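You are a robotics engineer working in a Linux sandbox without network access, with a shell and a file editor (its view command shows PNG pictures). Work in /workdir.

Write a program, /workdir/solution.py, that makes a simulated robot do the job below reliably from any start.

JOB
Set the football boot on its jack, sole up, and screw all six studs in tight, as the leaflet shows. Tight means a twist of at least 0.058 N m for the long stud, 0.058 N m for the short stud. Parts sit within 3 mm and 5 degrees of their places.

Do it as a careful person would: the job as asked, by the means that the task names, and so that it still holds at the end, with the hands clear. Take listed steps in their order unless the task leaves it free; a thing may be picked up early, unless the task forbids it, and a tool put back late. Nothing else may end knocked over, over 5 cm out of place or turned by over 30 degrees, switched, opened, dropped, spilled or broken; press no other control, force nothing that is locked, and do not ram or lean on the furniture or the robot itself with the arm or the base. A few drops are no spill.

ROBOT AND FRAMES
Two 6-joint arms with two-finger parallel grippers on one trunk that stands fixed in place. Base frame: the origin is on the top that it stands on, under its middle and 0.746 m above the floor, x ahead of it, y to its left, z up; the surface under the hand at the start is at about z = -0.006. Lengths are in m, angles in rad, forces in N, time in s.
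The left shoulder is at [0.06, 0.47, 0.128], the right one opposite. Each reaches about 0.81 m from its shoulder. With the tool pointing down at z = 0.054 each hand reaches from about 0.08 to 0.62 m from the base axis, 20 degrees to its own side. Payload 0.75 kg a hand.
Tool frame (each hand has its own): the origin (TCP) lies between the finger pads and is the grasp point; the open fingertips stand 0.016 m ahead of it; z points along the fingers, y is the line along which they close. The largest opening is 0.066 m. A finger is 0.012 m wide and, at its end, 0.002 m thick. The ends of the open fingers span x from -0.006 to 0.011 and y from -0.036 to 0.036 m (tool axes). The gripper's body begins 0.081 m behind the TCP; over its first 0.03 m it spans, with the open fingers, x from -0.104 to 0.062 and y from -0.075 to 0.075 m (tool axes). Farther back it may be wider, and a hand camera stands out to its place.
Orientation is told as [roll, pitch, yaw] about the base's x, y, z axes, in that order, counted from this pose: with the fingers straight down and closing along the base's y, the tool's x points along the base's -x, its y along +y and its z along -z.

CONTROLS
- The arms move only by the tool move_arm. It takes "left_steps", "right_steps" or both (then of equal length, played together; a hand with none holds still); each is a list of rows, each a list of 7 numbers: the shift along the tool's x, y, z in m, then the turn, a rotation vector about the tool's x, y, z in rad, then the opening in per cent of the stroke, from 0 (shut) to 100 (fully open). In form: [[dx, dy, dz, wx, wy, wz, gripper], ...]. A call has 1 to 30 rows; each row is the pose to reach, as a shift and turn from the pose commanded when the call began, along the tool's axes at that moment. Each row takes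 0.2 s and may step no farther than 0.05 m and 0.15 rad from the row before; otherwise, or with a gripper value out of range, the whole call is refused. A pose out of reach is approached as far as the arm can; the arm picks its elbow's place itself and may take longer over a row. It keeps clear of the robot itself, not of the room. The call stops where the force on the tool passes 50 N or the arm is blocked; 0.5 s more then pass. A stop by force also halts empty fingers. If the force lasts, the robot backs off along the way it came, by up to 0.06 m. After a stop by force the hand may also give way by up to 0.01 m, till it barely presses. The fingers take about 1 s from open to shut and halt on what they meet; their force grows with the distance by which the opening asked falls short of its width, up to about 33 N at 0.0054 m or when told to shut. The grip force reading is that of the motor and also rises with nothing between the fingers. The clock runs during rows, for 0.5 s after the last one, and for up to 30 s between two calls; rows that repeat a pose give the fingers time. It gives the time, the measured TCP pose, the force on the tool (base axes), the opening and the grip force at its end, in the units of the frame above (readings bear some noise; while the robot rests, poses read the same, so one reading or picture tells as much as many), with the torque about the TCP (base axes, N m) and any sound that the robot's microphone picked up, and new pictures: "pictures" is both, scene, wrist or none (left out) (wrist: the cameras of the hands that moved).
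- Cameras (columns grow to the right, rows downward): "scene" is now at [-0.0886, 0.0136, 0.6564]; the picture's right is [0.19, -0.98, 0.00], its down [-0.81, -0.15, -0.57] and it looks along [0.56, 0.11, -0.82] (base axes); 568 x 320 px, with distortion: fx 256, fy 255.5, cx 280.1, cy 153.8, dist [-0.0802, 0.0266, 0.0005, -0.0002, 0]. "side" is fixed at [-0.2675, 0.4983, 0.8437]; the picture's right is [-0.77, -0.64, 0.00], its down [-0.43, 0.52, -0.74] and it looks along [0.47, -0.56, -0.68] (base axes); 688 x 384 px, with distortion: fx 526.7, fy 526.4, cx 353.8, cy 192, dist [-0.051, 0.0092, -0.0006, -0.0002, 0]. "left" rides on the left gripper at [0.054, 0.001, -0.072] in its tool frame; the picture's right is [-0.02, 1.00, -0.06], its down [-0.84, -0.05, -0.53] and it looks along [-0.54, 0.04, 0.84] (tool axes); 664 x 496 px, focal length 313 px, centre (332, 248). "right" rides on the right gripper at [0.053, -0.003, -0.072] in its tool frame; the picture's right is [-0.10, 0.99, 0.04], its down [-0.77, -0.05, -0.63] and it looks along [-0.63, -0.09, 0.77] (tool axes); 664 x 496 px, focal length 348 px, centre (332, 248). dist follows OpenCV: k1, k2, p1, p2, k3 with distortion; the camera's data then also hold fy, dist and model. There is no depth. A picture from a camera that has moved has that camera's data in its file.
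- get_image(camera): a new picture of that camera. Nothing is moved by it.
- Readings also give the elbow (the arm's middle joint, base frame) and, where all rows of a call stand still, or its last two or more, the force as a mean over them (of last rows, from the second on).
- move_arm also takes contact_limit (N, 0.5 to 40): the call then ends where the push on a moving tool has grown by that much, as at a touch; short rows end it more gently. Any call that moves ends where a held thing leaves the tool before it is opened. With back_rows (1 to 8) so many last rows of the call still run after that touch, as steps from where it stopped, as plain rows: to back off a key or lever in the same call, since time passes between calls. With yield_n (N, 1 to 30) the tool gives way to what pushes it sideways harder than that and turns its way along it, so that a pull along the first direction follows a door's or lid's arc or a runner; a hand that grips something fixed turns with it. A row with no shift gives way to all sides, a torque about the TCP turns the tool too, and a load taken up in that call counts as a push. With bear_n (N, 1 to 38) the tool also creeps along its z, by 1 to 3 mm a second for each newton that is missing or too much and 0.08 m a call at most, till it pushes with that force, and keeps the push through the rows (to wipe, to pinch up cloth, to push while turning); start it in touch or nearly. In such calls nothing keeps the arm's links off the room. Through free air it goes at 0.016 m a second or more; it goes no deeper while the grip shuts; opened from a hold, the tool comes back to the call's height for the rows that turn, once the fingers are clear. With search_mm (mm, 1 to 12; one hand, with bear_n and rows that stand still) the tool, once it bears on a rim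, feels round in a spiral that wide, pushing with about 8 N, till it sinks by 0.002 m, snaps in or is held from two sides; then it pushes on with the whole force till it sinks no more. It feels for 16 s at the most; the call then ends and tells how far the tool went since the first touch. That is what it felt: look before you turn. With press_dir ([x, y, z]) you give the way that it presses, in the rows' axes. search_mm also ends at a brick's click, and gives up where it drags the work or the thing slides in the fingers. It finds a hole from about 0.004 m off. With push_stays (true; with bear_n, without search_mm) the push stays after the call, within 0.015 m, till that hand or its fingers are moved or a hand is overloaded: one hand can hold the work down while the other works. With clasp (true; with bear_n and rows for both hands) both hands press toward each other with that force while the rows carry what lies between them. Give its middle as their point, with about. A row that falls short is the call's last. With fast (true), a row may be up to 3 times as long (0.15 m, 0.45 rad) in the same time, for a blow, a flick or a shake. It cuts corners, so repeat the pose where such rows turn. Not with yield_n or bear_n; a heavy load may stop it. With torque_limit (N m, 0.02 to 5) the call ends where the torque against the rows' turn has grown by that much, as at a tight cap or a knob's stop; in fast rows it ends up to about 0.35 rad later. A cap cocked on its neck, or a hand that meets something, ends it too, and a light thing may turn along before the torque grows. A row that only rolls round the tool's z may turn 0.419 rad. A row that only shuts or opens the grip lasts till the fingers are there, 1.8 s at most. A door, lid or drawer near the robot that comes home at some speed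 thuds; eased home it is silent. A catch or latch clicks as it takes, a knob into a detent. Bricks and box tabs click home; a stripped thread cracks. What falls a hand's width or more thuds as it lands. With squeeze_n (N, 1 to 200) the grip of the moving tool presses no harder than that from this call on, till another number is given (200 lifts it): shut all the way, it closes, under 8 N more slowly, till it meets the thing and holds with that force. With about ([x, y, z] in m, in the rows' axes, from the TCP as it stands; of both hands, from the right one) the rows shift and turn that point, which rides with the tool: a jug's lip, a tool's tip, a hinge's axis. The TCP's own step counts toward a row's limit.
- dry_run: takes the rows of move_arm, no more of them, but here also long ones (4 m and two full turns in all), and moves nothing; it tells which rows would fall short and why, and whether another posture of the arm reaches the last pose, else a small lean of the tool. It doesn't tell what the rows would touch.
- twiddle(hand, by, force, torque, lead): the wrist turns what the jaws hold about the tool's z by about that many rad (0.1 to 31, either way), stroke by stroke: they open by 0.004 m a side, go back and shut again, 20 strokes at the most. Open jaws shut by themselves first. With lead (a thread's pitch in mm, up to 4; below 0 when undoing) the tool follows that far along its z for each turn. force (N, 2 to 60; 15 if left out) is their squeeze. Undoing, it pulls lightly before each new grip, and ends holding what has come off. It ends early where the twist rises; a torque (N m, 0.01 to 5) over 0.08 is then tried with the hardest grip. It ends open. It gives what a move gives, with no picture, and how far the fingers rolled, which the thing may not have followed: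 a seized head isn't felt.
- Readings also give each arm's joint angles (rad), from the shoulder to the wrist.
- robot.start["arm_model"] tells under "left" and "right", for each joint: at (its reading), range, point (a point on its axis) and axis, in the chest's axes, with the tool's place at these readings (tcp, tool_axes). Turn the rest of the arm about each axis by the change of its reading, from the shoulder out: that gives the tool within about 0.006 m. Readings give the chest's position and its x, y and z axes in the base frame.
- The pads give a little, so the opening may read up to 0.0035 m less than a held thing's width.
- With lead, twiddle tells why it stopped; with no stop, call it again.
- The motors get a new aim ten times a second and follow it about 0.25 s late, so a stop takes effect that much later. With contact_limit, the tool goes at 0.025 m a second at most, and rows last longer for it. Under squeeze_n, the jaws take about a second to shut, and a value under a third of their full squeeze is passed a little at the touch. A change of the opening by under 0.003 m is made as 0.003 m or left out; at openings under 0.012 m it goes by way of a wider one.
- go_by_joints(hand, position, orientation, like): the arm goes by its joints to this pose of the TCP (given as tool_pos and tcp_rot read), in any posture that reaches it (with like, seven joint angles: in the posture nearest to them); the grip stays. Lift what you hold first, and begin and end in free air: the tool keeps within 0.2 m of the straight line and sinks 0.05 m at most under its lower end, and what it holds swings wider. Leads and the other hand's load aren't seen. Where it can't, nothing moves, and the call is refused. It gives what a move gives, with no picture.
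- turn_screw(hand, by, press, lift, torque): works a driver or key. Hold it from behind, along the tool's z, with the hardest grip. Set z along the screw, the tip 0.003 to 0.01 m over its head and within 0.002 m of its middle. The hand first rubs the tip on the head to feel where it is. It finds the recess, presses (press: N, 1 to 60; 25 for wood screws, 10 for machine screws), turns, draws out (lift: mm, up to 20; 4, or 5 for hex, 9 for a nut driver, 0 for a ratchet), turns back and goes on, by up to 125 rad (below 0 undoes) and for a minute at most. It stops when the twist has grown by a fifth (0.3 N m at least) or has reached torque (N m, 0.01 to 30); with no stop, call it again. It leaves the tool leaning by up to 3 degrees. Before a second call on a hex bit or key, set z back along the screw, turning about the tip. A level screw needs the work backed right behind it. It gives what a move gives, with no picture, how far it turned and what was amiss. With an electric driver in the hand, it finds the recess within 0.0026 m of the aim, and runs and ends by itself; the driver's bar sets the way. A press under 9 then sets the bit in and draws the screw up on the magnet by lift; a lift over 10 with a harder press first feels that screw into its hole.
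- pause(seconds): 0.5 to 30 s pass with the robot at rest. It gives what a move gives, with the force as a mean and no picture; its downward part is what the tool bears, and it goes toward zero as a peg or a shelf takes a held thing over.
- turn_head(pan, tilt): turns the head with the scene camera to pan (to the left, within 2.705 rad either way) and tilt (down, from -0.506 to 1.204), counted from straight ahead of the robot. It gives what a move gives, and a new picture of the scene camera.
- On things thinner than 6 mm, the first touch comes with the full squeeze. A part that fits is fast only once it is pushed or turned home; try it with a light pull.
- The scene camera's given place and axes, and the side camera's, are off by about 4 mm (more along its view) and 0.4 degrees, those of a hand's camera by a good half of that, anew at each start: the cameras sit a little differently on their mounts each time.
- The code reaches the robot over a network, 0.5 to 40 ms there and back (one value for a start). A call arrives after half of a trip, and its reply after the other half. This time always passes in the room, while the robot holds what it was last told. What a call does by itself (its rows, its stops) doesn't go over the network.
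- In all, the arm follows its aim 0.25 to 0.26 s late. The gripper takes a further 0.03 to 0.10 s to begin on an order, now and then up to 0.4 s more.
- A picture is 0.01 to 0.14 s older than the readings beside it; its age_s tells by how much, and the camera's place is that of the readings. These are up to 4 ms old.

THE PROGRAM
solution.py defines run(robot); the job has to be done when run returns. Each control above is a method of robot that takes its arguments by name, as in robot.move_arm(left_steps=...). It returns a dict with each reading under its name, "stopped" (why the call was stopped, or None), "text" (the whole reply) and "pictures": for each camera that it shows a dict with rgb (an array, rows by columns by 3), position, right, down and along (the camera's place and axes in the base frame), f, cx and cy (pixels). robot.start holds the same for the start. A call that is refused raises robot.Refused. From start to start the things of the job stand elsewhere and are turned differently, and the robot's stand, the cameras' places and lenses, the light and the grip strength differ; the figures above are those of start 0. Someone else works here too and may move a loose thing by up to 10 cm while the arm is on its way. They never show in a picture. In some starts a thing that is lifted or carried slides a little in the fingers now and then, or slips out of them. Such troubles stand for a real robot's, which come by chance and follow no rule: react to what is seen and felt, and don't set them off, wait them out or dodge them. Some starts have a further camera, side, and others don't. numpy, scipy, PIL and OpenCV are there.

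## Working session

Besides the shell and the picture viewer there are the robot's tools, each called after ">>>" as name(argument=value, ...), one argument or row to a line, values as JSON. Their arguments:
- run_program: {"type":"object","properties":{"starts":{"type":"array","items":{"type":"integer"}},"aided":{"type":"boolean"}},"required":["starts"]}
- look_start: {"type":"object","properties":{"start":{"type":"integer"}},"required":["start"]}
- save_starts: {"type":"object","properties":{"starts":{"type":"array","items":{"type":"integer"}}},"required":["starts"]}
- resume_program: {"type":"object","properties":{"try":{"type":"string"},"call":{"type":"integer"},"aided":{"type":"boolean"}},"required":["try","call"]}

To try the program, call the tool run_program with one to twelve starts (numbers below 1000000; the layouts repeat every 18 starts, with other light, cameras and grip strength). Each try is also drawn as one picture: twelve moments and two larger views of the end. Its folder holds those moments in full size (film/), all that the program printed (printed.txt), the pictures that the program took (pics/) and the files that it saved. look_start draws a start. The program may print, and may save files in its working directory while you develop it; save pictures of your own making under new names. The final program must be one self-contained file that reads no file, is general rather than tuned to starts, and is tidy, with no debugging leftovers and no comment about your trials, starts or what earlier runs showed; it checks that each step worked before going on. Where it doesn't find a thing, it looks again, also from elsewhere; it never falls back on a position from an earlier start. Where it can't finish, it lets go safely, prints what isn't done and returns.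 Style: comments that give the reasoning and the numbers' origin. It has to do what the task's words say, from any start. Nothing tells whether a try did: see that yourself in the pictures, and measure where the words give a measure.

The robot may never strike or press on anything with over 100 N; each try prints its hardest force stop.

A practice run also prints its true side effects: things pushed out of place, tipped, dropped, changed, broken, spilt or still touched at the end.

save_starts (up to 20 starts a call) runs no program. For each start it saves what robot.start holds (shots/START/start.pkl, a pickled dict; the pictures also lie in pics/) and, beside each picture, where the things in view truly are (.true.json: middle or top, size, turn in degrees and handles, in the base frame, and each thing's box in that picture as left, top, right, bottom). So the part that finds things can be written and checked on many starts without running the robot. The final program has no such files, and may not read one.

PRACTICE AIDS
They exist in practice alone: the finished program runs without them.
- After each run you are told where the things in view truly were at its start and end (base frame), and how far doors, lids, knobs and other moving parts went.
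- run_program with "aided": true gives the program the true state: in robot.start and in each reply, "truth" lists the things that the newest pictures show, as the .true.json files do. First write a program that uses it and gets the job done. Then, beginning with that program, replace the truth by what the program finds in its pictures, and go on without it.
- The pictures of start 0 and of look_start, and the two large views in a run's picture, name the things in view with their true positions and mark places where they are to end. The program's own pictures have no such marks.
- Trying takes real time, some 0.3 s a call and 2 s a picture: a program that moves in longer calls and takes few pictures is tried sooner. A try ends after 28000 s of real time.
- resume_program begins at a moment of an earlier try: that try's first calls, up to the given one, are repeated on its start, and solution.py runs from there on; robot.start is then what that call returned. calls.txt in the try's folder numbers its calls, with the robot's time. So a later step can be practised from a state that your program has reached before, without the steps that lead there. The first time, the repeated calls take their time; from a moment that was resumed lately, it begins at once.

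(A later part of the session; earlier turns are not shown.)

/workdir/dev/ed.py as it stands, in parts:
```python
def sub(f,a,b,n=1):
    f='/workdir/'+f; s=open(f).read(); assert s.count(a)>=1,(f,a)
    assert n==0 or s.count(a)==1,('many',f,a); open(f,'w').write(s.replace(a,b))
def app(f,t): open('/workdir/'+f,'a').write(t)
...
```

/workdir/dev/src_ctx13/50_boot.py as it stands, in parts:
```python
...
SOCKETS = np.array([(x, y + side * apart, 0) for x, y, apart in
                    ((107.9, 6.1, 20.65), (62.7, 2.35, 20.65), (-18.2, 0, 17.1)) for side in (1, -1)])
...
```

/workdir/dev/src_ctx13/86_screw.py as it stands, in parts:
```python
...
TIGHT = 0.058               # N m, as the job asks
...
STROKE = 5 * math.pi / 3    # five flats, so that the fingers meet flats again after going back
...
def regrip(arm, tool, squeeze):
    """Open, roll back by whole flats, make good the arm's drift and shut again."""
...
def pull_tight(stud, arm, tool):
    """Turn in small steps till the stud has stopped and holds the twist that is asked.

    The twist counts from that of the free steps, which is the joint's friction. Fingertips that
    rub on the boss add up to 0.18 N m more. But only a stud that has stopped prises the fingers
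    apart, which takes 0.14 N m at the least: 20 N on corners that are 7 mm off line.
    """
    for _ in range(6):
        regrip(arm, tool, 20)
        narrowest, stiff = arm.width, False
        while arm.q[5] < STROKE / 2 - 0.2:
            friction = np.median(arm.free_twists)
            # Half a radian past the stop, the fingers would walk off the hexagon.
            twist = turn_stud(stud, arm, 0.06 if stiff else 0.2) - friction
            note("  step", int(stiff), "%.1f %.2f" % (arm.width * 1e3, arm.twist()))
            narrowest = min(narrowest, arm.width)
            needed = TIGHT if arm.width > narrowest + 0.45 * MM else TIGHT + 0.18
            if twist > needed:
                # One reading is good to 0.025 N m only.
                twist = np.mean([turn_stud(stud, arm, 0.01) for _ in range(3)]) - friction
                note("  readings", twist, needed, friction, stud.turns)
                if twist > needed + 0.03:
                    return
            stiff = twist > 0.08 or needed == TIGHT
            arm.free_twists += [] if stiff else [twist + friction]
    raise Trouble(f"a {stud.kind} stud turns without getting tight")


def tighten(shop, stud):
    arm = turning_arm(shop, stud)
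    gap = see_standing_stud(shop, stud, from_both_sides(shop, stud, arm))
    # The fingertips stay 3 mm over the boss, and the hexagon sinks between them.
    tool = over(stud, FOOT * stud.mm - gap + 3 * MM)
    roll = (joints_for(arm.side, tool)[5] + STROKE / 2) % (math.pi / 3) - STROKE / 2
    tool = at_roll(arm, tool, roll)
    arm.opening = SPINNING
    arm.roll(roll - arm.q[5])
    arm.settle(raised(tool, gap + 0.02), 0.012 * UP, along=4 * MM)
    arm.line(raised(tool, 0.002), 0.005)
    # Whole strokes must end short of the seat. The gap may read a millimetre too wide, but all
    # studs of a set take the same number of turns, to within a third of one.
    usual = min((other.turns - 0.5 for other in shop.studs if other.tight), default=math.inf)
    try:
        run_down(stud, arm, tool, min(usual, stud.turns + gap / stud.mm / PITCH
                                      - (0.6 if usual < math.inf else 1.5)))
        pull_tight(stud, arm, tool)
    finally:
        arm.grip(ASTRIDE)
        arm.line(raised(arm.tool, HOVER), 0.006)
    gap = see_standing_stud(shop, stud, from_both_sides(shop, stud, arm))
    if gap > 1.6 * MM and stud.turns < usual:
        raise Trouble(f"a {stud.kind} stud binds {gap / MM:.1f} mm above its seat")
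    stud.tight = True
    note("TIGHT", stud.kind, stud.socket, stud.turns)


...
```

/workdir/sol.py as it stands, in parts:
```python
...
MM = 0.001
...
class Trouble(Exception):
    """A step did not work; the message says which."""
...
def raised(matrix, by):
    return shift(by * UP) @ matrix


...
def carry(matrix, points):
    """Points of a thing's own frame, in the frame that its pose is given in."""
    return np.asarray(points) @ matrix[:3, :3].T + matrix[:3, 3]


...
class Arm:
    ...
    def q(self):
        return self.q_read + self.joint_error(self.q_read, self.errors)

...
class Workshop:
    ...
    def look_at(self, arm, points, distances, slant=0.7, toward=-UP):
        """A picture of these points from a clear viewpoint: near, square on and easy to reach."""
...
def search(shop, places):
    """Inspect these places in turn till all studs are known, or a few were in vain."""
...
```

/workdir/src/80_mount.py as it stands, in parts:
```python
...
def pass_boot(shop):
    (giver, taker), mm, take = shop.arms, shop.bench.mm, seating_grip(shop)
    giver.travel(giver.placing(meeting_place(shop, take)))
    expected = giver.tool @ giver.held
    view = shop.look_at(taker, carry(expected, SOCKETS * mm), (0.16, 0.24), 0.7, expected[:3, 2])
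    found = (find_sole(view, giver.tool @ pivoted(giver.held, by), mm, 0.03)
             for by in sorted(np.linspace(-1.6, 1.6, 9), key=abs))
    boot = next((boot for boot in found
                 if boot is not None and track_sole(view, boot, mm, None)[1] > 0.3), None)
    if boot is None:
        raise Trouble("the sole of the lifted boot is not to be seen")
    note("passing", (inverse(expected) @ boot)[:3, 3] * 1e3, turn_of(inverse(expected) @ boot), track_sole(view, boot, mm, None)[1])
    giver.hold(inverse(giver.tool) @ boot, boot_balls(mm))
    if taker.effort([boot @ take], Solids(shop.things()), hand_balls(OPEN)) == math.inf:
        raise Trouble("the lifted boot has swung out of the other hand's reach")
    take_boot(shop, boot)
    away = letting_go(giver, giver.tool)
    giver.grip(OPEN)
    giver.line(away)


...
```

View /workdir/dev/v.png

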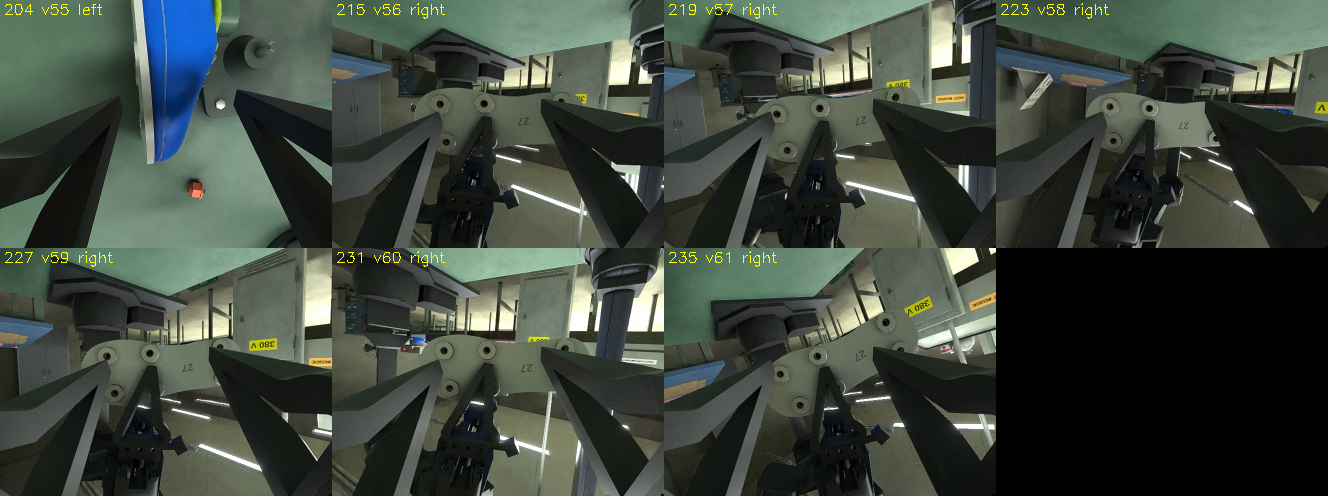

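```bash
cd /workdir; cat > dev/t70.py <<'E'
import glob,re,sys,numpy as np
n=0; nb=0
for d in sorted(sum([glob.glob('../runs/%s_*'%r) for r in sys.argv[1:]],[])):
    studs=[]; cur=[]
    for l in open(d+'/log.txt'):
        t=l.split()
        if len(t)<3: continue
        if t[2]=='regrip': cur.append('|z%s w%s'%(re.search(r'\[(.*?)\]',l)[1].split()[2],re.search(r' w(\S+)',l)[1]))
        if t[2]=='step': cur.append('%s/%d'%(t[4],float(t[5])*100))
        if t[2]=='readings': cur.append('R%.2f'%float(t[3])); need=float(t[4])
        if t[2]=='TIGHT': studs.append((float(t[5]),need,cur,t[0])); cur=[]
    if not studs: continue
    m=np.median([s[0] for s in studs])
    for tu,need,c,call in studs:
        n+=1; nb+=need>.1
        if need>.1 or tu<m-.12:
            k=max(i for i,x in enumerate(c) if x[0]=='|'); print(d[8:],call,'%.2f'%(tu-m),need,c[k],*c[k+1:][-8:])
print(n,nb)
E
cd dev; python3 t70.py 035 038 039 040 051 052 059
```

```text
035_start64 283 -0.00 0.238 |z0.29 w13.8 13.8/12 13.8/11 13.8/11 13.8/12 13.8/11 13.8/15 13.9/42 R0.31
035_start64 413 0.00 0.238 |z2.41 w13.8 13.8/40 R0.25 13.8/37 13.8/37 R0.25 13.8/32 13.8/55 R0.35
035_start64 516 0.02 0.238 |z0.2 w13.9 13.8/8 13.8/10 13.8/18 13.8/17 13.9/41 R0.25 14.2/42 R0.28
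035_start64 625 -0.00 0.238 |z0.04 w13.8 13.8/14 13.8/13 13.8/8 13.8/13 13.8/15 13.8/19 14.0/53 R0.32
035_start64 813 -0.01 0.238 |z0.75 w13.8 13.8/14 13.8/12 13.8/12 13.8/14 13.8/16 13.8/27 13.9/39 R0.29
035_start71 277 -0.01 0.238 |z0.75 w13.9 13.9/8 13.9/12 13.9/9 13.9/13 13.9/16 13.9/14 13.9/45 R0.30
035_start71 390 -0.02 0.238 |z-0.67 w13.9 13.9/12 13.9/12 13.9/13 13.9/12 13.9/9 13.9/16 13.9/49 R0.29
035_start71 647 0.02 0.238 |z0.59 w13.9 13.9/12 13.9/12 13.6/7 13.6/18 13.6/28 13.6/33 13.9/47 R0.32
035_start71 763 -0.01 0.238 |z0.18 w13.6 13.6/12 13.6/10 13.6/15 13.6/11 13.6/17 13.6/19 13.9/51 R0.29
035_start72 234 -0.01 0.238 |z0.49 w14.0 13.8/16 13.8/13 13.8/13 13.8/16 13.8/24 13.8/21 13.8/41 R0.32
035_start72 645 -0.02 0.238 |z-0.6 w14.0 14.0/10 14.0/14 14.0/14 14.0/19 14.0/23 14.0/51 R0.31
035_start73 464 -0.00 0.238 |z0.15 w13.0 13.0/9 13.0/11 13.0/13 13.0/8 13.0/13 13.0/16 13.0/43 R0.34
035_start73 692 -0.00 0.238 |z-0.5 w13.3 13.3/9 13.3/12 13.3/10 13.3/16 13.3/17 13.3/18 13.7/46 R0.35
035_start73 831 -0.01 0.238 |z0.42 w13.3 13.3/41 R0.31
035_start73 932 0.00 0.238 |z0.82 w13.0 13.0/8 13.0/8 13.0/10 13.0/3 13.0/9 13.0/12 13.3/39 R0.29
035_start73 1033 0.00 0.238 |z0.46 w13.0 13.0/10 13.0/7 13.0/8 13.0/7 13.0/14 13.0/9 13.3/39 R0.34
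035_start75 588 -0.01 0.238 |z-0.03 w13.2 13.2/10 13.2/13 13.2/16 13.2/20 13.2/17 13.6/43 R0.29
035_start75 697 -0.00 0.238 |z0.3 w13.2 13.2/7 13.2/11 13.2/11 13.2/12 13.2/15 13.2/18 13.4/45 R0.34
035_start76 230 -0.02 0.238 |z0.18 w14.0 14.0/10 14.0/8 14.0/10 14.0/6 14.0/10 14.0/15 14.3/43 R0.29
035_start76 361 0.29 0.238 |z1.42 w14.0 14.0/11 14.0/8 14.0/11 14.0/12 14.0/12 14.0/17 14.3/44 R0.29
035_start78 414 -0.03 0.238 |z-0.46 w13.0 13.0/16 13.0/9 13.0/12 13.0/17 13.0/21 13.0/32 13.0/41 R0.29
035_start78 767 -0.02 0.238 |z-0.03 w13.3 13.0/14 13.0/12 13.0/14 13.0/11 13.0/14 13.0/28 13.0/42 R0.30
035_start79 679 -0.01 0.238 |z0.6 w13.2 13.2/10 13.2/14 13.2/19 13.2/44 R0.31
038_start101 306 -0.00 0.238 |z0.73 w13.3 13.3/9 13.3/11 13.3/6 13.3/11 13.3/14 13.3/15 13.7/46 R0.31
038_start101 414 0.00 0.238 |z0.93 w13.3 13.3/9 13.3/12 13.7/32 13.7/40 R0.30
038_start101 511 -0.01 0.238 |z-0.2 w13.3 13.3/9 13.3/7 13.3/10 13.3/6 13.3/11 13.3/19 13.7/38 R0.29
038_start101 603 -0.01 0.238 |z0.59 w13.3 13.3/9 13.3/11 13.3/11 13.3/5 13.3/13 13.3/16 13.7/40 R0.32
038_start90 343 0.00 0.238 |z-0.82 w13.7 13.7/11 13.7/21 13.7/20 14.1/41 R0.28
038_start91 263 -0.01 0.238 |z0.94 w13.3 12.9/8 12.9/10 12.9/11 12.9/7 12.9/10 12.9/32 13.1/39 R0.32
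038_start91 655 0.01 0.238 |z-0.76 w12.9 12.9/8 12.9/11 12.9/7 12.9/13 12.9/21 13.1/26 13.3/45 R0.28
038_start91 764 0.02 0.238 |z-0.19 w13.1 12.9/13 13.1/37 R0.33
038_start91 872 -0.02 0.238 |z-0.37 w13.1 12.9/9 12.9/8 12.9/10 12.9/9 12.9/11 12.9/12 13.3/40 R0.27
038_start94 411 0.00 0.238 |z-0.67 w15.4 15.3/8 15.3/11 15.2/12 15.2/5 15.2/9 15.2/17 15.2/44 R0.28
038_start94 554 -0.02 0.238 |z0.05 w14.2 14.1/13 14.1/11 14.1/10 14.1/12 14.1/16 14.1/18 14.4/59 R0.34
038_start94 748 -0.04 0.238 |z-0.07 w14.2 14.2/10 14.1/10 14.1/11 14.1/11 14.1/13 14.1/16 14.2/38 R0.32
038_start95 530 -0.01 0.238 |z-0.52 w14.3 14.3/13 14.3/12 14.3/9 14.3/11 14.3/16 14.3/18 14.5/43 R0.31
038_start99 437 0.00 0.238 |z0.85 w13.6 13.6/7 13.6/10 13.6/7 13.6/10 13.6/9 13.6/13 14.0/51 R0.45
038_start99 551 -0.01 0.238 |z0.23 w14.0 14.0/10 14.0/12 13.8/11 13.8/8 13.8/8 13.8/11 14.0/47 R0.39
038_start99 792 0.04 0.238 |z0.23 w13.8 13.8/10 13.8/12 13.8/11 13.8/17 13.8/13 13.8/16 13.8/45 R0.36
039_start103 301 -0.01 0.238 |z-0.47 w13.4 13.4/6 13.4/14 13.4/10 13.4/16 13.4/20 13.4/20 13.4/42 R0.29
039_start103 417 -0.02 0.238 |z0.53 w13.4 13.4/10 13.4/17 13.4/19 13.4/26 13.7/37 R0.27
039_start103 662 0.00 0.238 |z0.07 w13.7 13.4/11 13.4/15 13.4/9 13.4/14 13.4/17 13.4/25 13.7/54 R0.35
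039_start104 327 -0.00 0.238 |z-0.67 w13.9 13.9/10 13.9/11 13.9/6 13.9/11 13.9/16 13.9/16 14.2/35 R0.27
039_start104 659 0.02 0.238 |z-0.74 w13.9 13.9/12 13.9/13 13.9/8 13.9/11 13.9/18 13.9/13 14.2/38 R0.28
039_start105 440 0.00 0.238 |z0.78 w14.0 13.8/10 13.8/8 13.8/5 13.8/11 13.8/9 13.8/14 13.9/43 R0.33
039_start105 537 -0.01 0.238 |z0.15 w13.7 13.7/11 13.7/16 13.7/11 13.7/11 13.7/11 13.7/17 13.8/50 R0.36
039_start105 692 -0.01 0.238 |z0.46 w13.8 13.7/8 13.7/7 13.7/5 13.7/17 13.7/17 13.7/20 13.8/43 R0.32
039_start105 786 0.00 0.238 |z0.88 w13.7 13.7/12 13.7/11 13.7/10 13.7/11 13.7/9 13.7/14 13.7/41 R0.34
039_start105 870 0.00 0.238 |z-0.94 w13.7 13.7/13 13.7/4 13.7/9 13.7/9 13.7/11 13.7/16 13.8/45 R0.34
039_start107 614 0.04 0.238 |z-0.21 w13.8 13.8/8 13.8/7 13.8/10 13.8/16 14.1/40 R0.29
039_start109 283 -0.02 0.238 |z-0.54 w13.3 13.3/13 13.3/9 13.3/9 13.3/13 13.3/15 13.3/17 13.3/54 R0.40
039_start109 386 -0.03 0.238 |z0.32 w13.3 13.3/11 13.3/12 13.3/14 13.3/12 13.3/20 13.3/20 13.3/50 R0.38
039_start109 499 -0.00 0.238 |z-0.39 w13.3 13.3/8 13.3/9 13.3/9 13.3/11 13.3/14 13.3/24 13.3/44 R0.35
039_start109 622 0.00 0.238 |z-0.15 w13.3 13.3/12 13.3/14 13.3/23 13.3/13 13.3/38 R0.26 13.6/42 R0.34
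039_start112 462 -0.06 0.238 |z0.1 w14.0 14.0/12 14.0/3 14.0/6 14.0/6 14.0/13 14.0/17 14.3/37 R0.27
039_start118 260 0.01 0.238 |z-0.63 w13.7 13.7/12 13.7/8 13.7/6 13.7/8 13.7/8 13.7/15 13.9/44 R0.32
039_start118 382 -0.00 0.238 |z-0.44 w13.9 13.9/5 13.9/11 13.9/11 13.9/17 14.0/47 R0.38
039_start118 501 -0.00 0.238 |z-0.53 w13.9 13.9/16 13.9/15 13.9/13 13.9/11 13.9/13 13.9/19 14.0/56 R0.34
039_start118 590 -0.01 0.238 |z-0.54 w14.0 14.0/14 14.0/14 14.0/10 14.0/14 13.9/17 13.9/21 13.9/43 R0.41
039_start118 680 0.01 0.238 |z-0.65 w13.9 13.9/8 13.9/6 13.9/7 13.9/11 13.9/15 13.9/30 14.0/56 R0.41
039_start118 786 0.00 0.238 |z-0.33 w13.7 13.7/10 13.7/11 13.7/7 13.7/13 13.7/12 13.7/15 14.0/42 R0.37
040_start120 510 -0.02 0.238 |z0.05 w13.6 13.4/10 13.4/12 13.4/9 13.4/15 13.4/20 13.4/33 13.6/40 R0.28
040_start121 301 0.00 0.238 |z0.3 w13.4 13.4/10 13.4/15 13.4/10 13.4/17 13.4/23 13.4/16 13.7/44 R0.28
040_start121 513 -0.01 0.238 |z-0.58 w13.7 13.4/11 13.4/9 13.4/9 13.4/14 13.4/14 13.7/34 13.7/38 R0.27
040_start124 497 -0.03 0.238 |z1.12 w13.6 13.2/8 13.2/13 13.2/9 13.2/7 13.2/12 13.2/17 13.6/47 R0.29
040_start125 285 -0.00 0.238 |z0.14 w13.7 13.7/13 13.7/10 13.7/11 13.7/12 13.7/17 13.7/18 14.0/49 R0.33
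040_start125 394 -0.00 0.238 |z-0.78 w14.0 13.7/16 13.7/14 13.7/12 13.7/13 13.7/37 R0.24 14.0/48 R0.31
040_start125 614 0.00 0.238 |z0.62 w13.7 13.7/10 13.7/10 13.7/14 13.7/17 13.7/39 R0.24 14.0/46 R0.30
040_start125 727 0.03 0.238 |z-0.8 w13.7 13.7/10 13.7/10 13.7/10 13.7/12 13.7/17 13.7/33 14.0/45 R0.27
040_start125 832 -0.01 0.238 |z-0.78 w13.7 13.7/13 13.7/6 13.7/11 13.7/8 13.7/11 13.7/16 14.0/45 R0.31
040_start128 466 -0.01 0.238 |z-0.49 w13.6 13.3/10 13.3/9 13.3/12 13.3/15 13.3/18 13.3/31 13.6/42 R0.29
040_start128 601 0.31 0.238 |z-0.78 w14.5 14.3/12 14.3/12 14.3/11 14.3/16 13.6/7 13.6/35 13.8/50 R0.28
040_start129 279 -0.00 0.238 |z-0.38 w13.4 13.4/13 13.4/13 13.4/19 13.4/23 13.4/38 R0.27
040_start129 391 -0.01 0.238 |z0.07 w13.4 13.4/11 13.4/10 13.4/8 13.4/8 13.4/9 13.4/15 13.7/50 R0.35
040_start129 494 -0.01 0.238 |z0.19 w13.4 13.4/12 13.4/15 13.4/17 13.4/15 13.4/19 13.4/41 R0.28
040_start129 812 0.00 0.238 |z-0.39 w13.7 13.4/14 13.4/14 13.4/11 13.4/19 13.4/13 13.4/20 13.7/45 R0.29
040_start130 289 0.15 0.238 |z-0.41 w15.8 15.8/19 15.8/22 15.8/24 15.5/19 15.1/8 14.0/33 14.4/52 R0.33
040_start130 403 -0.02 0.238 |z0.38 w14.0 14.0/4 14.0/6 14.0/8 14.0/10 14.0/12 14.0/30 14.4/38 R0.28
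040_start130 498 0.01 0.238 |z-0.85 w14.4 14.0/10 14.0/8 14.0/9 14.0/8 14.0/9 14.0/15 14.4/40 R0.29
040_start130 592 -0.01 0.238 |z0.41 w14.0 14.0/8 14.0/7 14.0/11 14.0/6 14.0/10 14.0/14 14.4/41 R0.29
040_start130 697 -0.02 0.238 |z-0.62 w14.0 14.0/7 14.0/9 14.0/8 14.0/12 14.0/10 14.0/28 14.0/37 R0.29
040_start130 799 0.02 0.238 |z-0.53 w14.0 14.0/7 14.0/5 14.0/9 14.0/11 14.0/17 14.0/27 14.4/42 R0.28
040_start131 310 -0.01 0.238 |z0.39 w14.0 14.0/10 14.0/11 14.0/10 14.0/10 14.0/11 14.0/17 14.4/61 R0.33
040_start131 621 -0.01 0.238 |z-0.85 w14.2 14.2/9 14.2/15 14.2/13 14.2/13 14.2/14 14.2/31 14.4/54 R0.35
051_start134 658 -0.03 0.238 |z0.32 w13.3 13.3/14 13.3/10 13.3/16 13.3/15 13.3/14 13.3/17 13.3/41 R0.28
051_start136 500 0.14 0.238 |z0.19 w14.7 14.3/12 14.1/9 14.1/16 14.1/19 14.1/18 13.9/12 14.3/46 R0.33
051_start136 624 0.07 0.238 |z-0.55 w13.9 13.9/43 R0.31
051_start136 890 0.02 0.238 |z-0.26 w13.9 14.3/43 R0.28
051_start137 302 0.01 0.238 |z-0.84 w13.4 13.4/13 13.4/9 13.4/18 13.4/23 13.4/38 R0.25 13.8/51 R0.32
051_start137 408 -0.01 0.238 |z-0.58 w13.4 13.4/18 13.4/19 13.4/30 13.4/51 R0.32
051_start137 499 0.00 0.238 |z0.25 w13.4 13.4/9 13.4/11 13.4/5 13.4/8 13.4/17 13.4/17 13.4/45 R0.27
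051_start137 692 -0.01 0.238 |z-1.33 w13.4 13.4/13 13.4/18 13.4/38 R0.31
051_start142 275 -0.04 0.238 |z-0.64 w13.4 13.3/8 13.3/10 13.3/18 13.3/15 13.3/23 13.3/19 13.4/37 R0.27
051_start143 675 -0.02 0.238 |z0.55 w13.8 13.8/8 13.8/9 13.8/7 13.8/13 13.8/15 13.8/32 13.9/44 R0.30
052_start145 249 -0.00 0.238 |z0.24 w13.3 13.1/10 13.1/14 13.1/9 13.1/12 13.1/14 13.1/17 13.1/43 R0.30
052_start145 365 -0.01 0.238 |z0.52 w13.1 13.1/2 13.1/10 13.1/12 13.1/37 R0.18 13.4/37 R0.29
052_start145 494 0.00 0.238 |z1.63 w13.1 13.0/10 13.0/11 13.0/18 13.0/17 13.1/42 R0.21 13.1/41 R0.28
052_start145 739 -0.01 0.238 |z-0.6 w13.1 13.0/7 13.0/11 13.0/10 13.0/12 13.0/12 13.0/31 13.1/45 R0.34
052_start145 837 0.00 0.238 |z-0.2 w13.0 13.0/8 13.0/7 13.0/13 13.0/12 13.0/18 13.0/28 13.1/41 R0.30
052_start146 397 -0.01 0.238 |z-0.05 w13.5 13.3/9 13.3/9 13.3/9 13.3/12 13.3/13 13.3/14 13.5/45 R0.28
052_start147 321 0.00 0.238 |z-0.18 w13.3 13.3/10 13.3/14 13.3/16 13.3/10 13.3/39 R0.26 13.6/50 R0.31
052_start147 538 -0.00 0.238 |z0.4 w13.4 13.3/11 13.3/12 13.3/17 13.3/20 13.3/11 13.3/16 13.4/48 R0.32
052_start147 689 -0.00 0.238 |z0.26 w13.3 13.2/11 13.2/13 13.2/15 13.2/12 13.4/37 R0.26 13.6/37 R0.28
052_start147 902 -0.02 0.238 |z0.71 w13.3 13.4/41 R0.31
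052_start148 240 -0.00 0.238 |z-0.21 w14.0 14.0/12 14.0/14 14.0/18 14.0/30 14.0/41 R0.21 14.4/46 R0.33
052_start148 354 -0.02 0.238 |z-0.89 w14.0 14.0/8 14.0/7 14.0/8 14.0/9 14.0/9 14.0/11 14.0/46 R0.28
052_start148 548 0.00 0.238 |z-0.48 w14.0 14.0/7 14.0/7 14.0/6 14.0/7 14.0/14 14.0/15 14.4/47 R0.36
052_start148 733 0.00 0.238 |z-0.27 w14.4 14.0/9 14.0/8 14.0/16 14.0/15 14.0/40 R0.26 14.4/37 R0.33
052_start150 292 -0.01 0.238 |z-0.51 w13.2 13.2/10 13.2/14 13.2/15 13.2/17 13.2/18 13.2/23 13.2/40 R0.30
052_start150 400 0.00 0.238 |z1.41 w13.2 13.2/9 13.2/9 13.2/12 13.2/10 13.2/12 13.2/14 13.2/41 R0.35
052_start150 502 -0.00 0.238 |z0.47 w13.2 13.0/11 13.0/13 13.0/14 13.0/15 13.0/13 13.0/20 13.2/52 R0.36
052_start150 682 -0.00 0.238 |z0.01 w13.2 13.2/35 R0.29
052_start153 390 -0.02 0.238 |z-0.42 w13.7 13.7/11 13.7/9 13.7/11 13.7/10 13.7/8 13.7/12 14.0/37 R0.31
052_start153 648 -0.02 0.238 |z1. w13.7 13.7/8 13.7/10 13.7/13 13.7/28 13.7/36 R0.24 14.0/38 R0.28
059_start157 259 -0.00 0.238 |z-0.9 w13.5 13.5/14 13.5/13 13.5/14 13.5/37 R0.24 13.6/39 R0.30
059_start157 477 -0.03 0.238 |z-0.36 w13.8 13.5/13 13.5/7 13.5/12 13.5/7 13.5/17 13.5/22 13.5/41 R0.28
059_start157 649 -0.43 0.238 |z-2.46 w13.6 13.5/31 13.4/31 13.4/27 13.5/30 13.4/32 13.4/28 13.4/46 R0.29
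059_start157 897 0.00 0.238 |z-0.6 w13.5 13.4/10 13.4/15 13.4/18 13.8/42 R0.27
059_start158 332 -0.01 0.238 |z0.03 w13.9 13.9/11 13.9/11 13.9/13 13.9/11 13.9/14 13.9/21 13.9/36 R0.28
059_start158 450 -0.00 0.238 |z0.81 w13.9 13.9/11 13.9/8 13.9/6 13.9/13 13.9/15 13.9/33 13.9/45 R0.35
059_start158 563 0.00 0.238 |z-0.52 w13.9 13.9/11 13.9/15 13.9/19 13.9/26 13.9/38 R0.21 13.9/41 R0.29
059_start158 682 0.00 0.238 |z-0.63 w13.9 13.9/12 13.9/16 13.9/13 13.9/23 13.9/37 R0.24 14.2/47 R0.36
059_start158 782 -0.00 0.238 |z-0.43 w15.2 15.2/13 15.2/8 15.2/10 15.2/9 15.2/10 15.2/16 15.2/46 R0.36
059_start158 905 0.01 0.238 |z0.36 w13.9 13.9/10 13.9/14 13.9/8 13.9/15 13.9/19 13.9/13 13.9/45 R0.39
059_start159 322 0.00 0.238 |z-0.12 w13.7 13.7/12 13.7/9 13.7/11 13.7/11 13.7/15 13.7/15 13.9/44 R0.35
059_start159 531 -0.01 0.238 |z0.72 w13.9 13.7/11 13.7/14 13.7/13 13.7/13 13.7/11 13.7/13 13.9/42 R0.28
059_start159 656 -0.00 0.238 |z0.47 w13.7 13.7/11 13.7/18 13.7/14 13.7/20 13.9/40 R0.17 13.9/45 R0.29
059_start159 765 0.01 0.238 |z-0.94 w13.7 13.7/9 13.7/7 13.7/10 13.7/6 13.7/13 13.7/11 13.9/49 R0.35
059_start159 870 0.00 0.238 |z0.15 w13.9 13.9/9 13.9/6 13.7/14 13.7/11 13.7/12 13.7/15 13.9/47 R0.38
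059_start160 271 -0.02 0.238 |z-0.5 w13.4 13.4/9 13.4/12 13.4/12 13.4/11 13.4/12 13.4/13 13.4/49 R0.32
059_start160 374 -0.00 0.238 |z-0.15 w13.4 13.4/8 13.4/11 13.4/13 13.4/8 13.4/16 13.4/20 13.8/55 R0.34
059_start160 487 0.01 0.238 |z-2.04 w13.4 13.4/22 13.4/16 13.4/19 13.4/25 13.4/15 13.4/22 13.4/39 R0.30
059_start160 602 0.00 0.238 |z-0.27 w13.4 13.4/12 13.4/12 13.4/9 13.4/12 13.4/13 13.4/13 13.8/56 R0.35
059_start160 858 -0.02 0.238 |z-0.76 w13.4 13.4/7 13.4/7 13.4/10 13.4/10 13.4/10 13.4/13 13.4/45 R0.33
059_start163 270 -0.00 0.238 |z1. w12.9 13.2/39 R0.29
059_start163 500 0.00 0.238 |z-0.94 w12.9 12.9/6 12.9/9 12.9/9 12.9/13 12.9/18 12.9/16 13.2/42 R0.29
059_start163 615 -0.00 0.238 |z-1.36 w13.2 12.9/11 12.9/9 12.9/11 12.9/18 12.9/38 R0.19 13.2/42 R0.28
059_start164 233 -0.01 0.238 |z-0.6 w13.5 13.5/9 13.5/3 13.5/9 13.5/11 13.5/12 13.5/14 13.5/43 R0.29
059_start164 461 -0.00 0.238 |z0.42 w13.5 13.5/9 13.5/6 13.5/12 13.5/9 13.5/15 13.5/18 13.5/34 R0.29
489 139
```

```bash
cd /workdir; cat runs/05[129]_*/log.txt | grep " regrip " | sed 's/.*regrip \[//; s/\].*//' | python3 -c "
import sys,numpy as np
a=np.loadtxt(sys.stdin); print(len(a),np.percentile(a[:,2],[0,0.5,2,5,50,95,98,100]),(a[:,2]<-1.5).mean())"; python3 - <<'E'
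import glob,re,numpy as np
rows=[]
for f in glob.glob('/workdir/runs/05[129]_*/log.txt')+glob.glob('/workdir/runs/04[0]_*/log.txt')+glob.glob('/workdir/runs/03[589]_*/log.txt'):
    cur=None
    for l in open(f):
        t=l.split()
        if len(t)<3: continue
        if t[2]=='regrip': cur=[float(re.search(r'\[(.*?)\]',l)[1].split()[2]),[],f[14:26],t[0]]; rows.append(cur)
        if t[2]=='step': cur[1].append((int(t[3]),float(t[4]),float(t[5])))
rows=[r for r in rows if r[1]]
print(len(rows),np.bincount([sum(s[0] for s in r[1]) for r in rows]))
for r in rows:
    if sum(s[0] for s in r[1])>=6: print(r[2],r[3],r[0],' '.join('%.1f/%d'%(w,t*100) for s,w,t in r[1][-12:]))
E
```

```text
1666 [-3.33    -2.37125 -1.71    -1.1275  -0.12     1.07     1.609    3.76   ] 0.031212484993997598
847 [549 132  98  33  12  10   2   3   1   1   1   0   0   0   0   0   1   0
   0   0   0   1   0   0   0   0   1   1   0   0   0   0   0   0   0   0
   0   0   0   0   0   0   0   0   0   0   0   0   1]
059_start164 767 0.37 13.5/13 13.5/15 13.5/9 13.5/19 13.5/21 13.5/22 13.5/25 13.5/23 13.5/36 13.5/33 13.9/36 14.2/31
051_start141 664 0.35 13.9/27 14.3/28 14.3/30 14.6/15 14.6/26 13.9/24 12.4/17
051_start140 501 -1.67 13.7/12 13.7/13 13.7/20 13.7/17 13.7/14 13.7/16 13.7/12 13.7/16 13.7/14 13.7/17 13.7/11 13.7/16
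059_start157 609 -2.46 13.5/31 13.5/33 13.5/33 13.4/26 13.4/30 13.5/31 13.4/31 13.4/27 13.5/30 13.4/32 13.4/28 13.4/46
051_start134 292 -0.54 13.3/10 13.3/17 13.3/23 13.3/20 13.1/33 13.1/36 13.1/31 13.3/40 13.3/34 13.3/36 13.4/45 13.7/43
052_start150 578 -2.14 13.2/32 13.0/33 13.0/31 13.0/34 13.0/39 13.0/27 13.2/26 13.2/25 13.2/28 13.2/32 13.2/31 13.2/38
059_start160 452 -2.04 13.4/16 13.4/30 13.4/19 13.4/8 13.4/20 13.4/22 13.4/16 13.4/19 13.4/25 13.4/15 13.4/22 13.4/39
040_start122 503 0.49 13.7/12 13.7/11 13.7/8 13.7/12 13.7/21 13.7/20 13.7/19 13.7/22 13.7/22 14.0/28 14.0/30 14.4/31
040_start123 518 0.31 13.8/13 13.8/15 13.8/13 13.8/13 13.8/18 13.8/24 13.8/21 13.8/22 13.8/28 14.1/30 14.2/33 14.7/28
039_start108 747 0.73 13.8/21 13.8/23 13.8/19 13.8/25 13.8/27 13.8/26 13.8/32 13.8/32 13.8/31 13.8/31 13.8/33 13.8/26
035_start76/ 771 0.73 14.0/14 14.3/19 14.3/14 14.3/17 14.3/14 14.0/22 14.0/25 14.0/28 14.0/28 14.0/34 14.0/32 14.0/31
039_start109 199 3.67 12.9/33 12.9/32 13.3/31 13.3/35 13.3/28 13.3/33 13.3/32 13.3/32 13.3/33 13.3/27 13.3/27 13.3/32
035_start64/ 357 2.41 13.8/37 13.8/33 13.8/35 13.8/31 13.8/36 13.8/31 13.8/34 13.8/40 13.8/37 13.8/37 13.8/32 13.8/55
```

```bash
cd /workdir && python3 - <<'E'
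import sys; sys.path.insert(0,'dev')
from ed import *
f='src/86_screw.py'
sub(f,'''    for _ in range(6):
        regrip(arm, tool, 20)
        narrowest, stiff = arm.width, False
        while arm.q[5] < STROKE / 2 - 0.2:
''','''    rubs = 0
    for _ in range(8):
        regrip(arm, raised(tool, MM if rubs == 8 else 0), 20)
        narrowest, stiff, rubs = arm.width, False, 0
        # The seat is met at once. A twist that stays up for half a radian is rubbing, which
        # could pass for the seat, so the fingers go on from higher up.
        while arm.q[5] < STROKE / 2 - 0.2 and rubs < 8:
''')
sub(f,'''            arm.free_twists += [] if stiff''','''            rubs += stiff and needed > TIGHT
            arm.free_twists += [] if stiff''')
sub(f,'''default=math.inf)
    try:''','''default=math.inf)
    first_go = not stud.turns
    try:''')
sub(f,'''    stud.tight = True
''','''    if first_go and stud.turns < usual + 0.3 < math.inf:        # worth a second pull
        raise Trouble(f"a {stud.kind} stud stops sooner than the others")
    stud.tight = True
''')
sub('src/80_mount.py','''    view = shop.look_at(taker, carry(expected, SOCKETS * mm), (0.16, 0.24), 0.7, expected[:3, 2])
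''','''    # From farther off, the fingers hide less of a sole that hangs otherwise than expected.
    distances = np.array([0.16, 0.24]) + 0.03 * (shop.setbacks % 4)
    view = shop.look_at(taker, carry(expected, SOCKETS * mm), distances, 0.7, expected[:3, 2])
''')
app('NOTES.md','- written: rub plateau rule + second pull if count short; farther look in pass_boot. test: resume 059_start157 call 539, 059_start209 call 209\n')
E
sed -n '/^def pull_tight/,/^def fetch_stud/p' src/86_screw.py | grep -n "usual\|rubs"; sed -n '/^def find_sole/,/^def seen_edges/p' src/50_boot.py; cat dev/e31.py
```

```text
8:    rubs = 0
10:        regrip(arm, raised(tool, MM if rubs == 8 else 0), 20)
11:        narrowest, stiff, rubs = arm.width, False, 0
14:        while arm.q[5] < STROKE / 2 - 0.2 and rubs < 8:
28:            rubs += stiff and needed > TIGHT
46:    usual = min((other.turns - 0.5 for other in shop.studs if other.tight), default=math.inf)
49:        run_down(stud, arm, tool, min(usual, stud.turns + gap / stud.mm / PITCH
50:                                      - (0.6 if usual < math.inf else 1.5)))
56:    if gap > 1.6 * MM and stud.turns < usual:
58:    if first_go and stud.turns < usual + 0.3 < math.inf:        # worth a second pull
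def find_sole(view, expected, mm, reach, lean=0.3):
    """The boot's pose from four or more of its sockets, or None.

    `lean` is how far, in rad, it may be expected to be tilted from the expected pose.
    """
    boot = match_sole(view, expected, mm, reach)
    return None if boot is None else refine_sole(view, boot, expected, mm, lean)


def refine_sole(view, boot, expected, mm, lean):
    edges, places, pixels = outline(ring(INSERT * mm), 0.6 * MM), [], []
    for socket in SOCKETS * mm:
        frame = boot @ shift(socket)
        if view.sees(carry(frame, edges[0])).mean() > 0.8:
            pixel, fit = find_shape(view, frame, edges, 1 + 2.5 * MM * view.pixels_per_m(frame[:3, 3]))
            if fit > 0.42:
                places.append(socket)
                pixels.append(pixel)
    if len(places) < 4:
        return None

    def misses(change):
        trial = varied(boot, change[None])[0]
        tilt = np.cross(trial[:3, 2], expected[:3, 2])
        return np.r_[(view.project(carry(trial, places)) - pixels).ravel() / 0.4, tilt / lean]

    result = least_squares(misses, np.zeros(6), loss="soft_l1", x_scale=[MM] * 3 + [0.01] * 3)
    return varied(boot, result.x[None])[0]


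def sole_edges(eye):
    """The edges of the sole that show from this eye, all in the boot's frame and in mm."""
    points, ways = outline(SOLE, 2)
    facing = np.sum(np.cross(ways, UP) * unit(eye - points), 1) > 0.05
    rings = [outline(socket + ring(radius), spacing) for socket in SOCKETS
             for radius, spacing in ((INSERT, 1), (BOSS, 4))]
    return joined([(points, ways), (points[facing] + (WELT - 2) * UP, ways[facing])] + rings)


def seen_edges(view, boot, mm, hiding):

def run(robot):
    w=restore(robot,'040_start128',122); _N[0]=133; a=w.left; a.opening=0; a.forget_command(); w.right.forget_command(); w.boot=None
    try: keep_trying(w,mount_boot,tries=4)
    except Exception: say(traceback.format_exc()); print(traceback.format_exc()[-100:])
    print(w.seated); dump(w)
```

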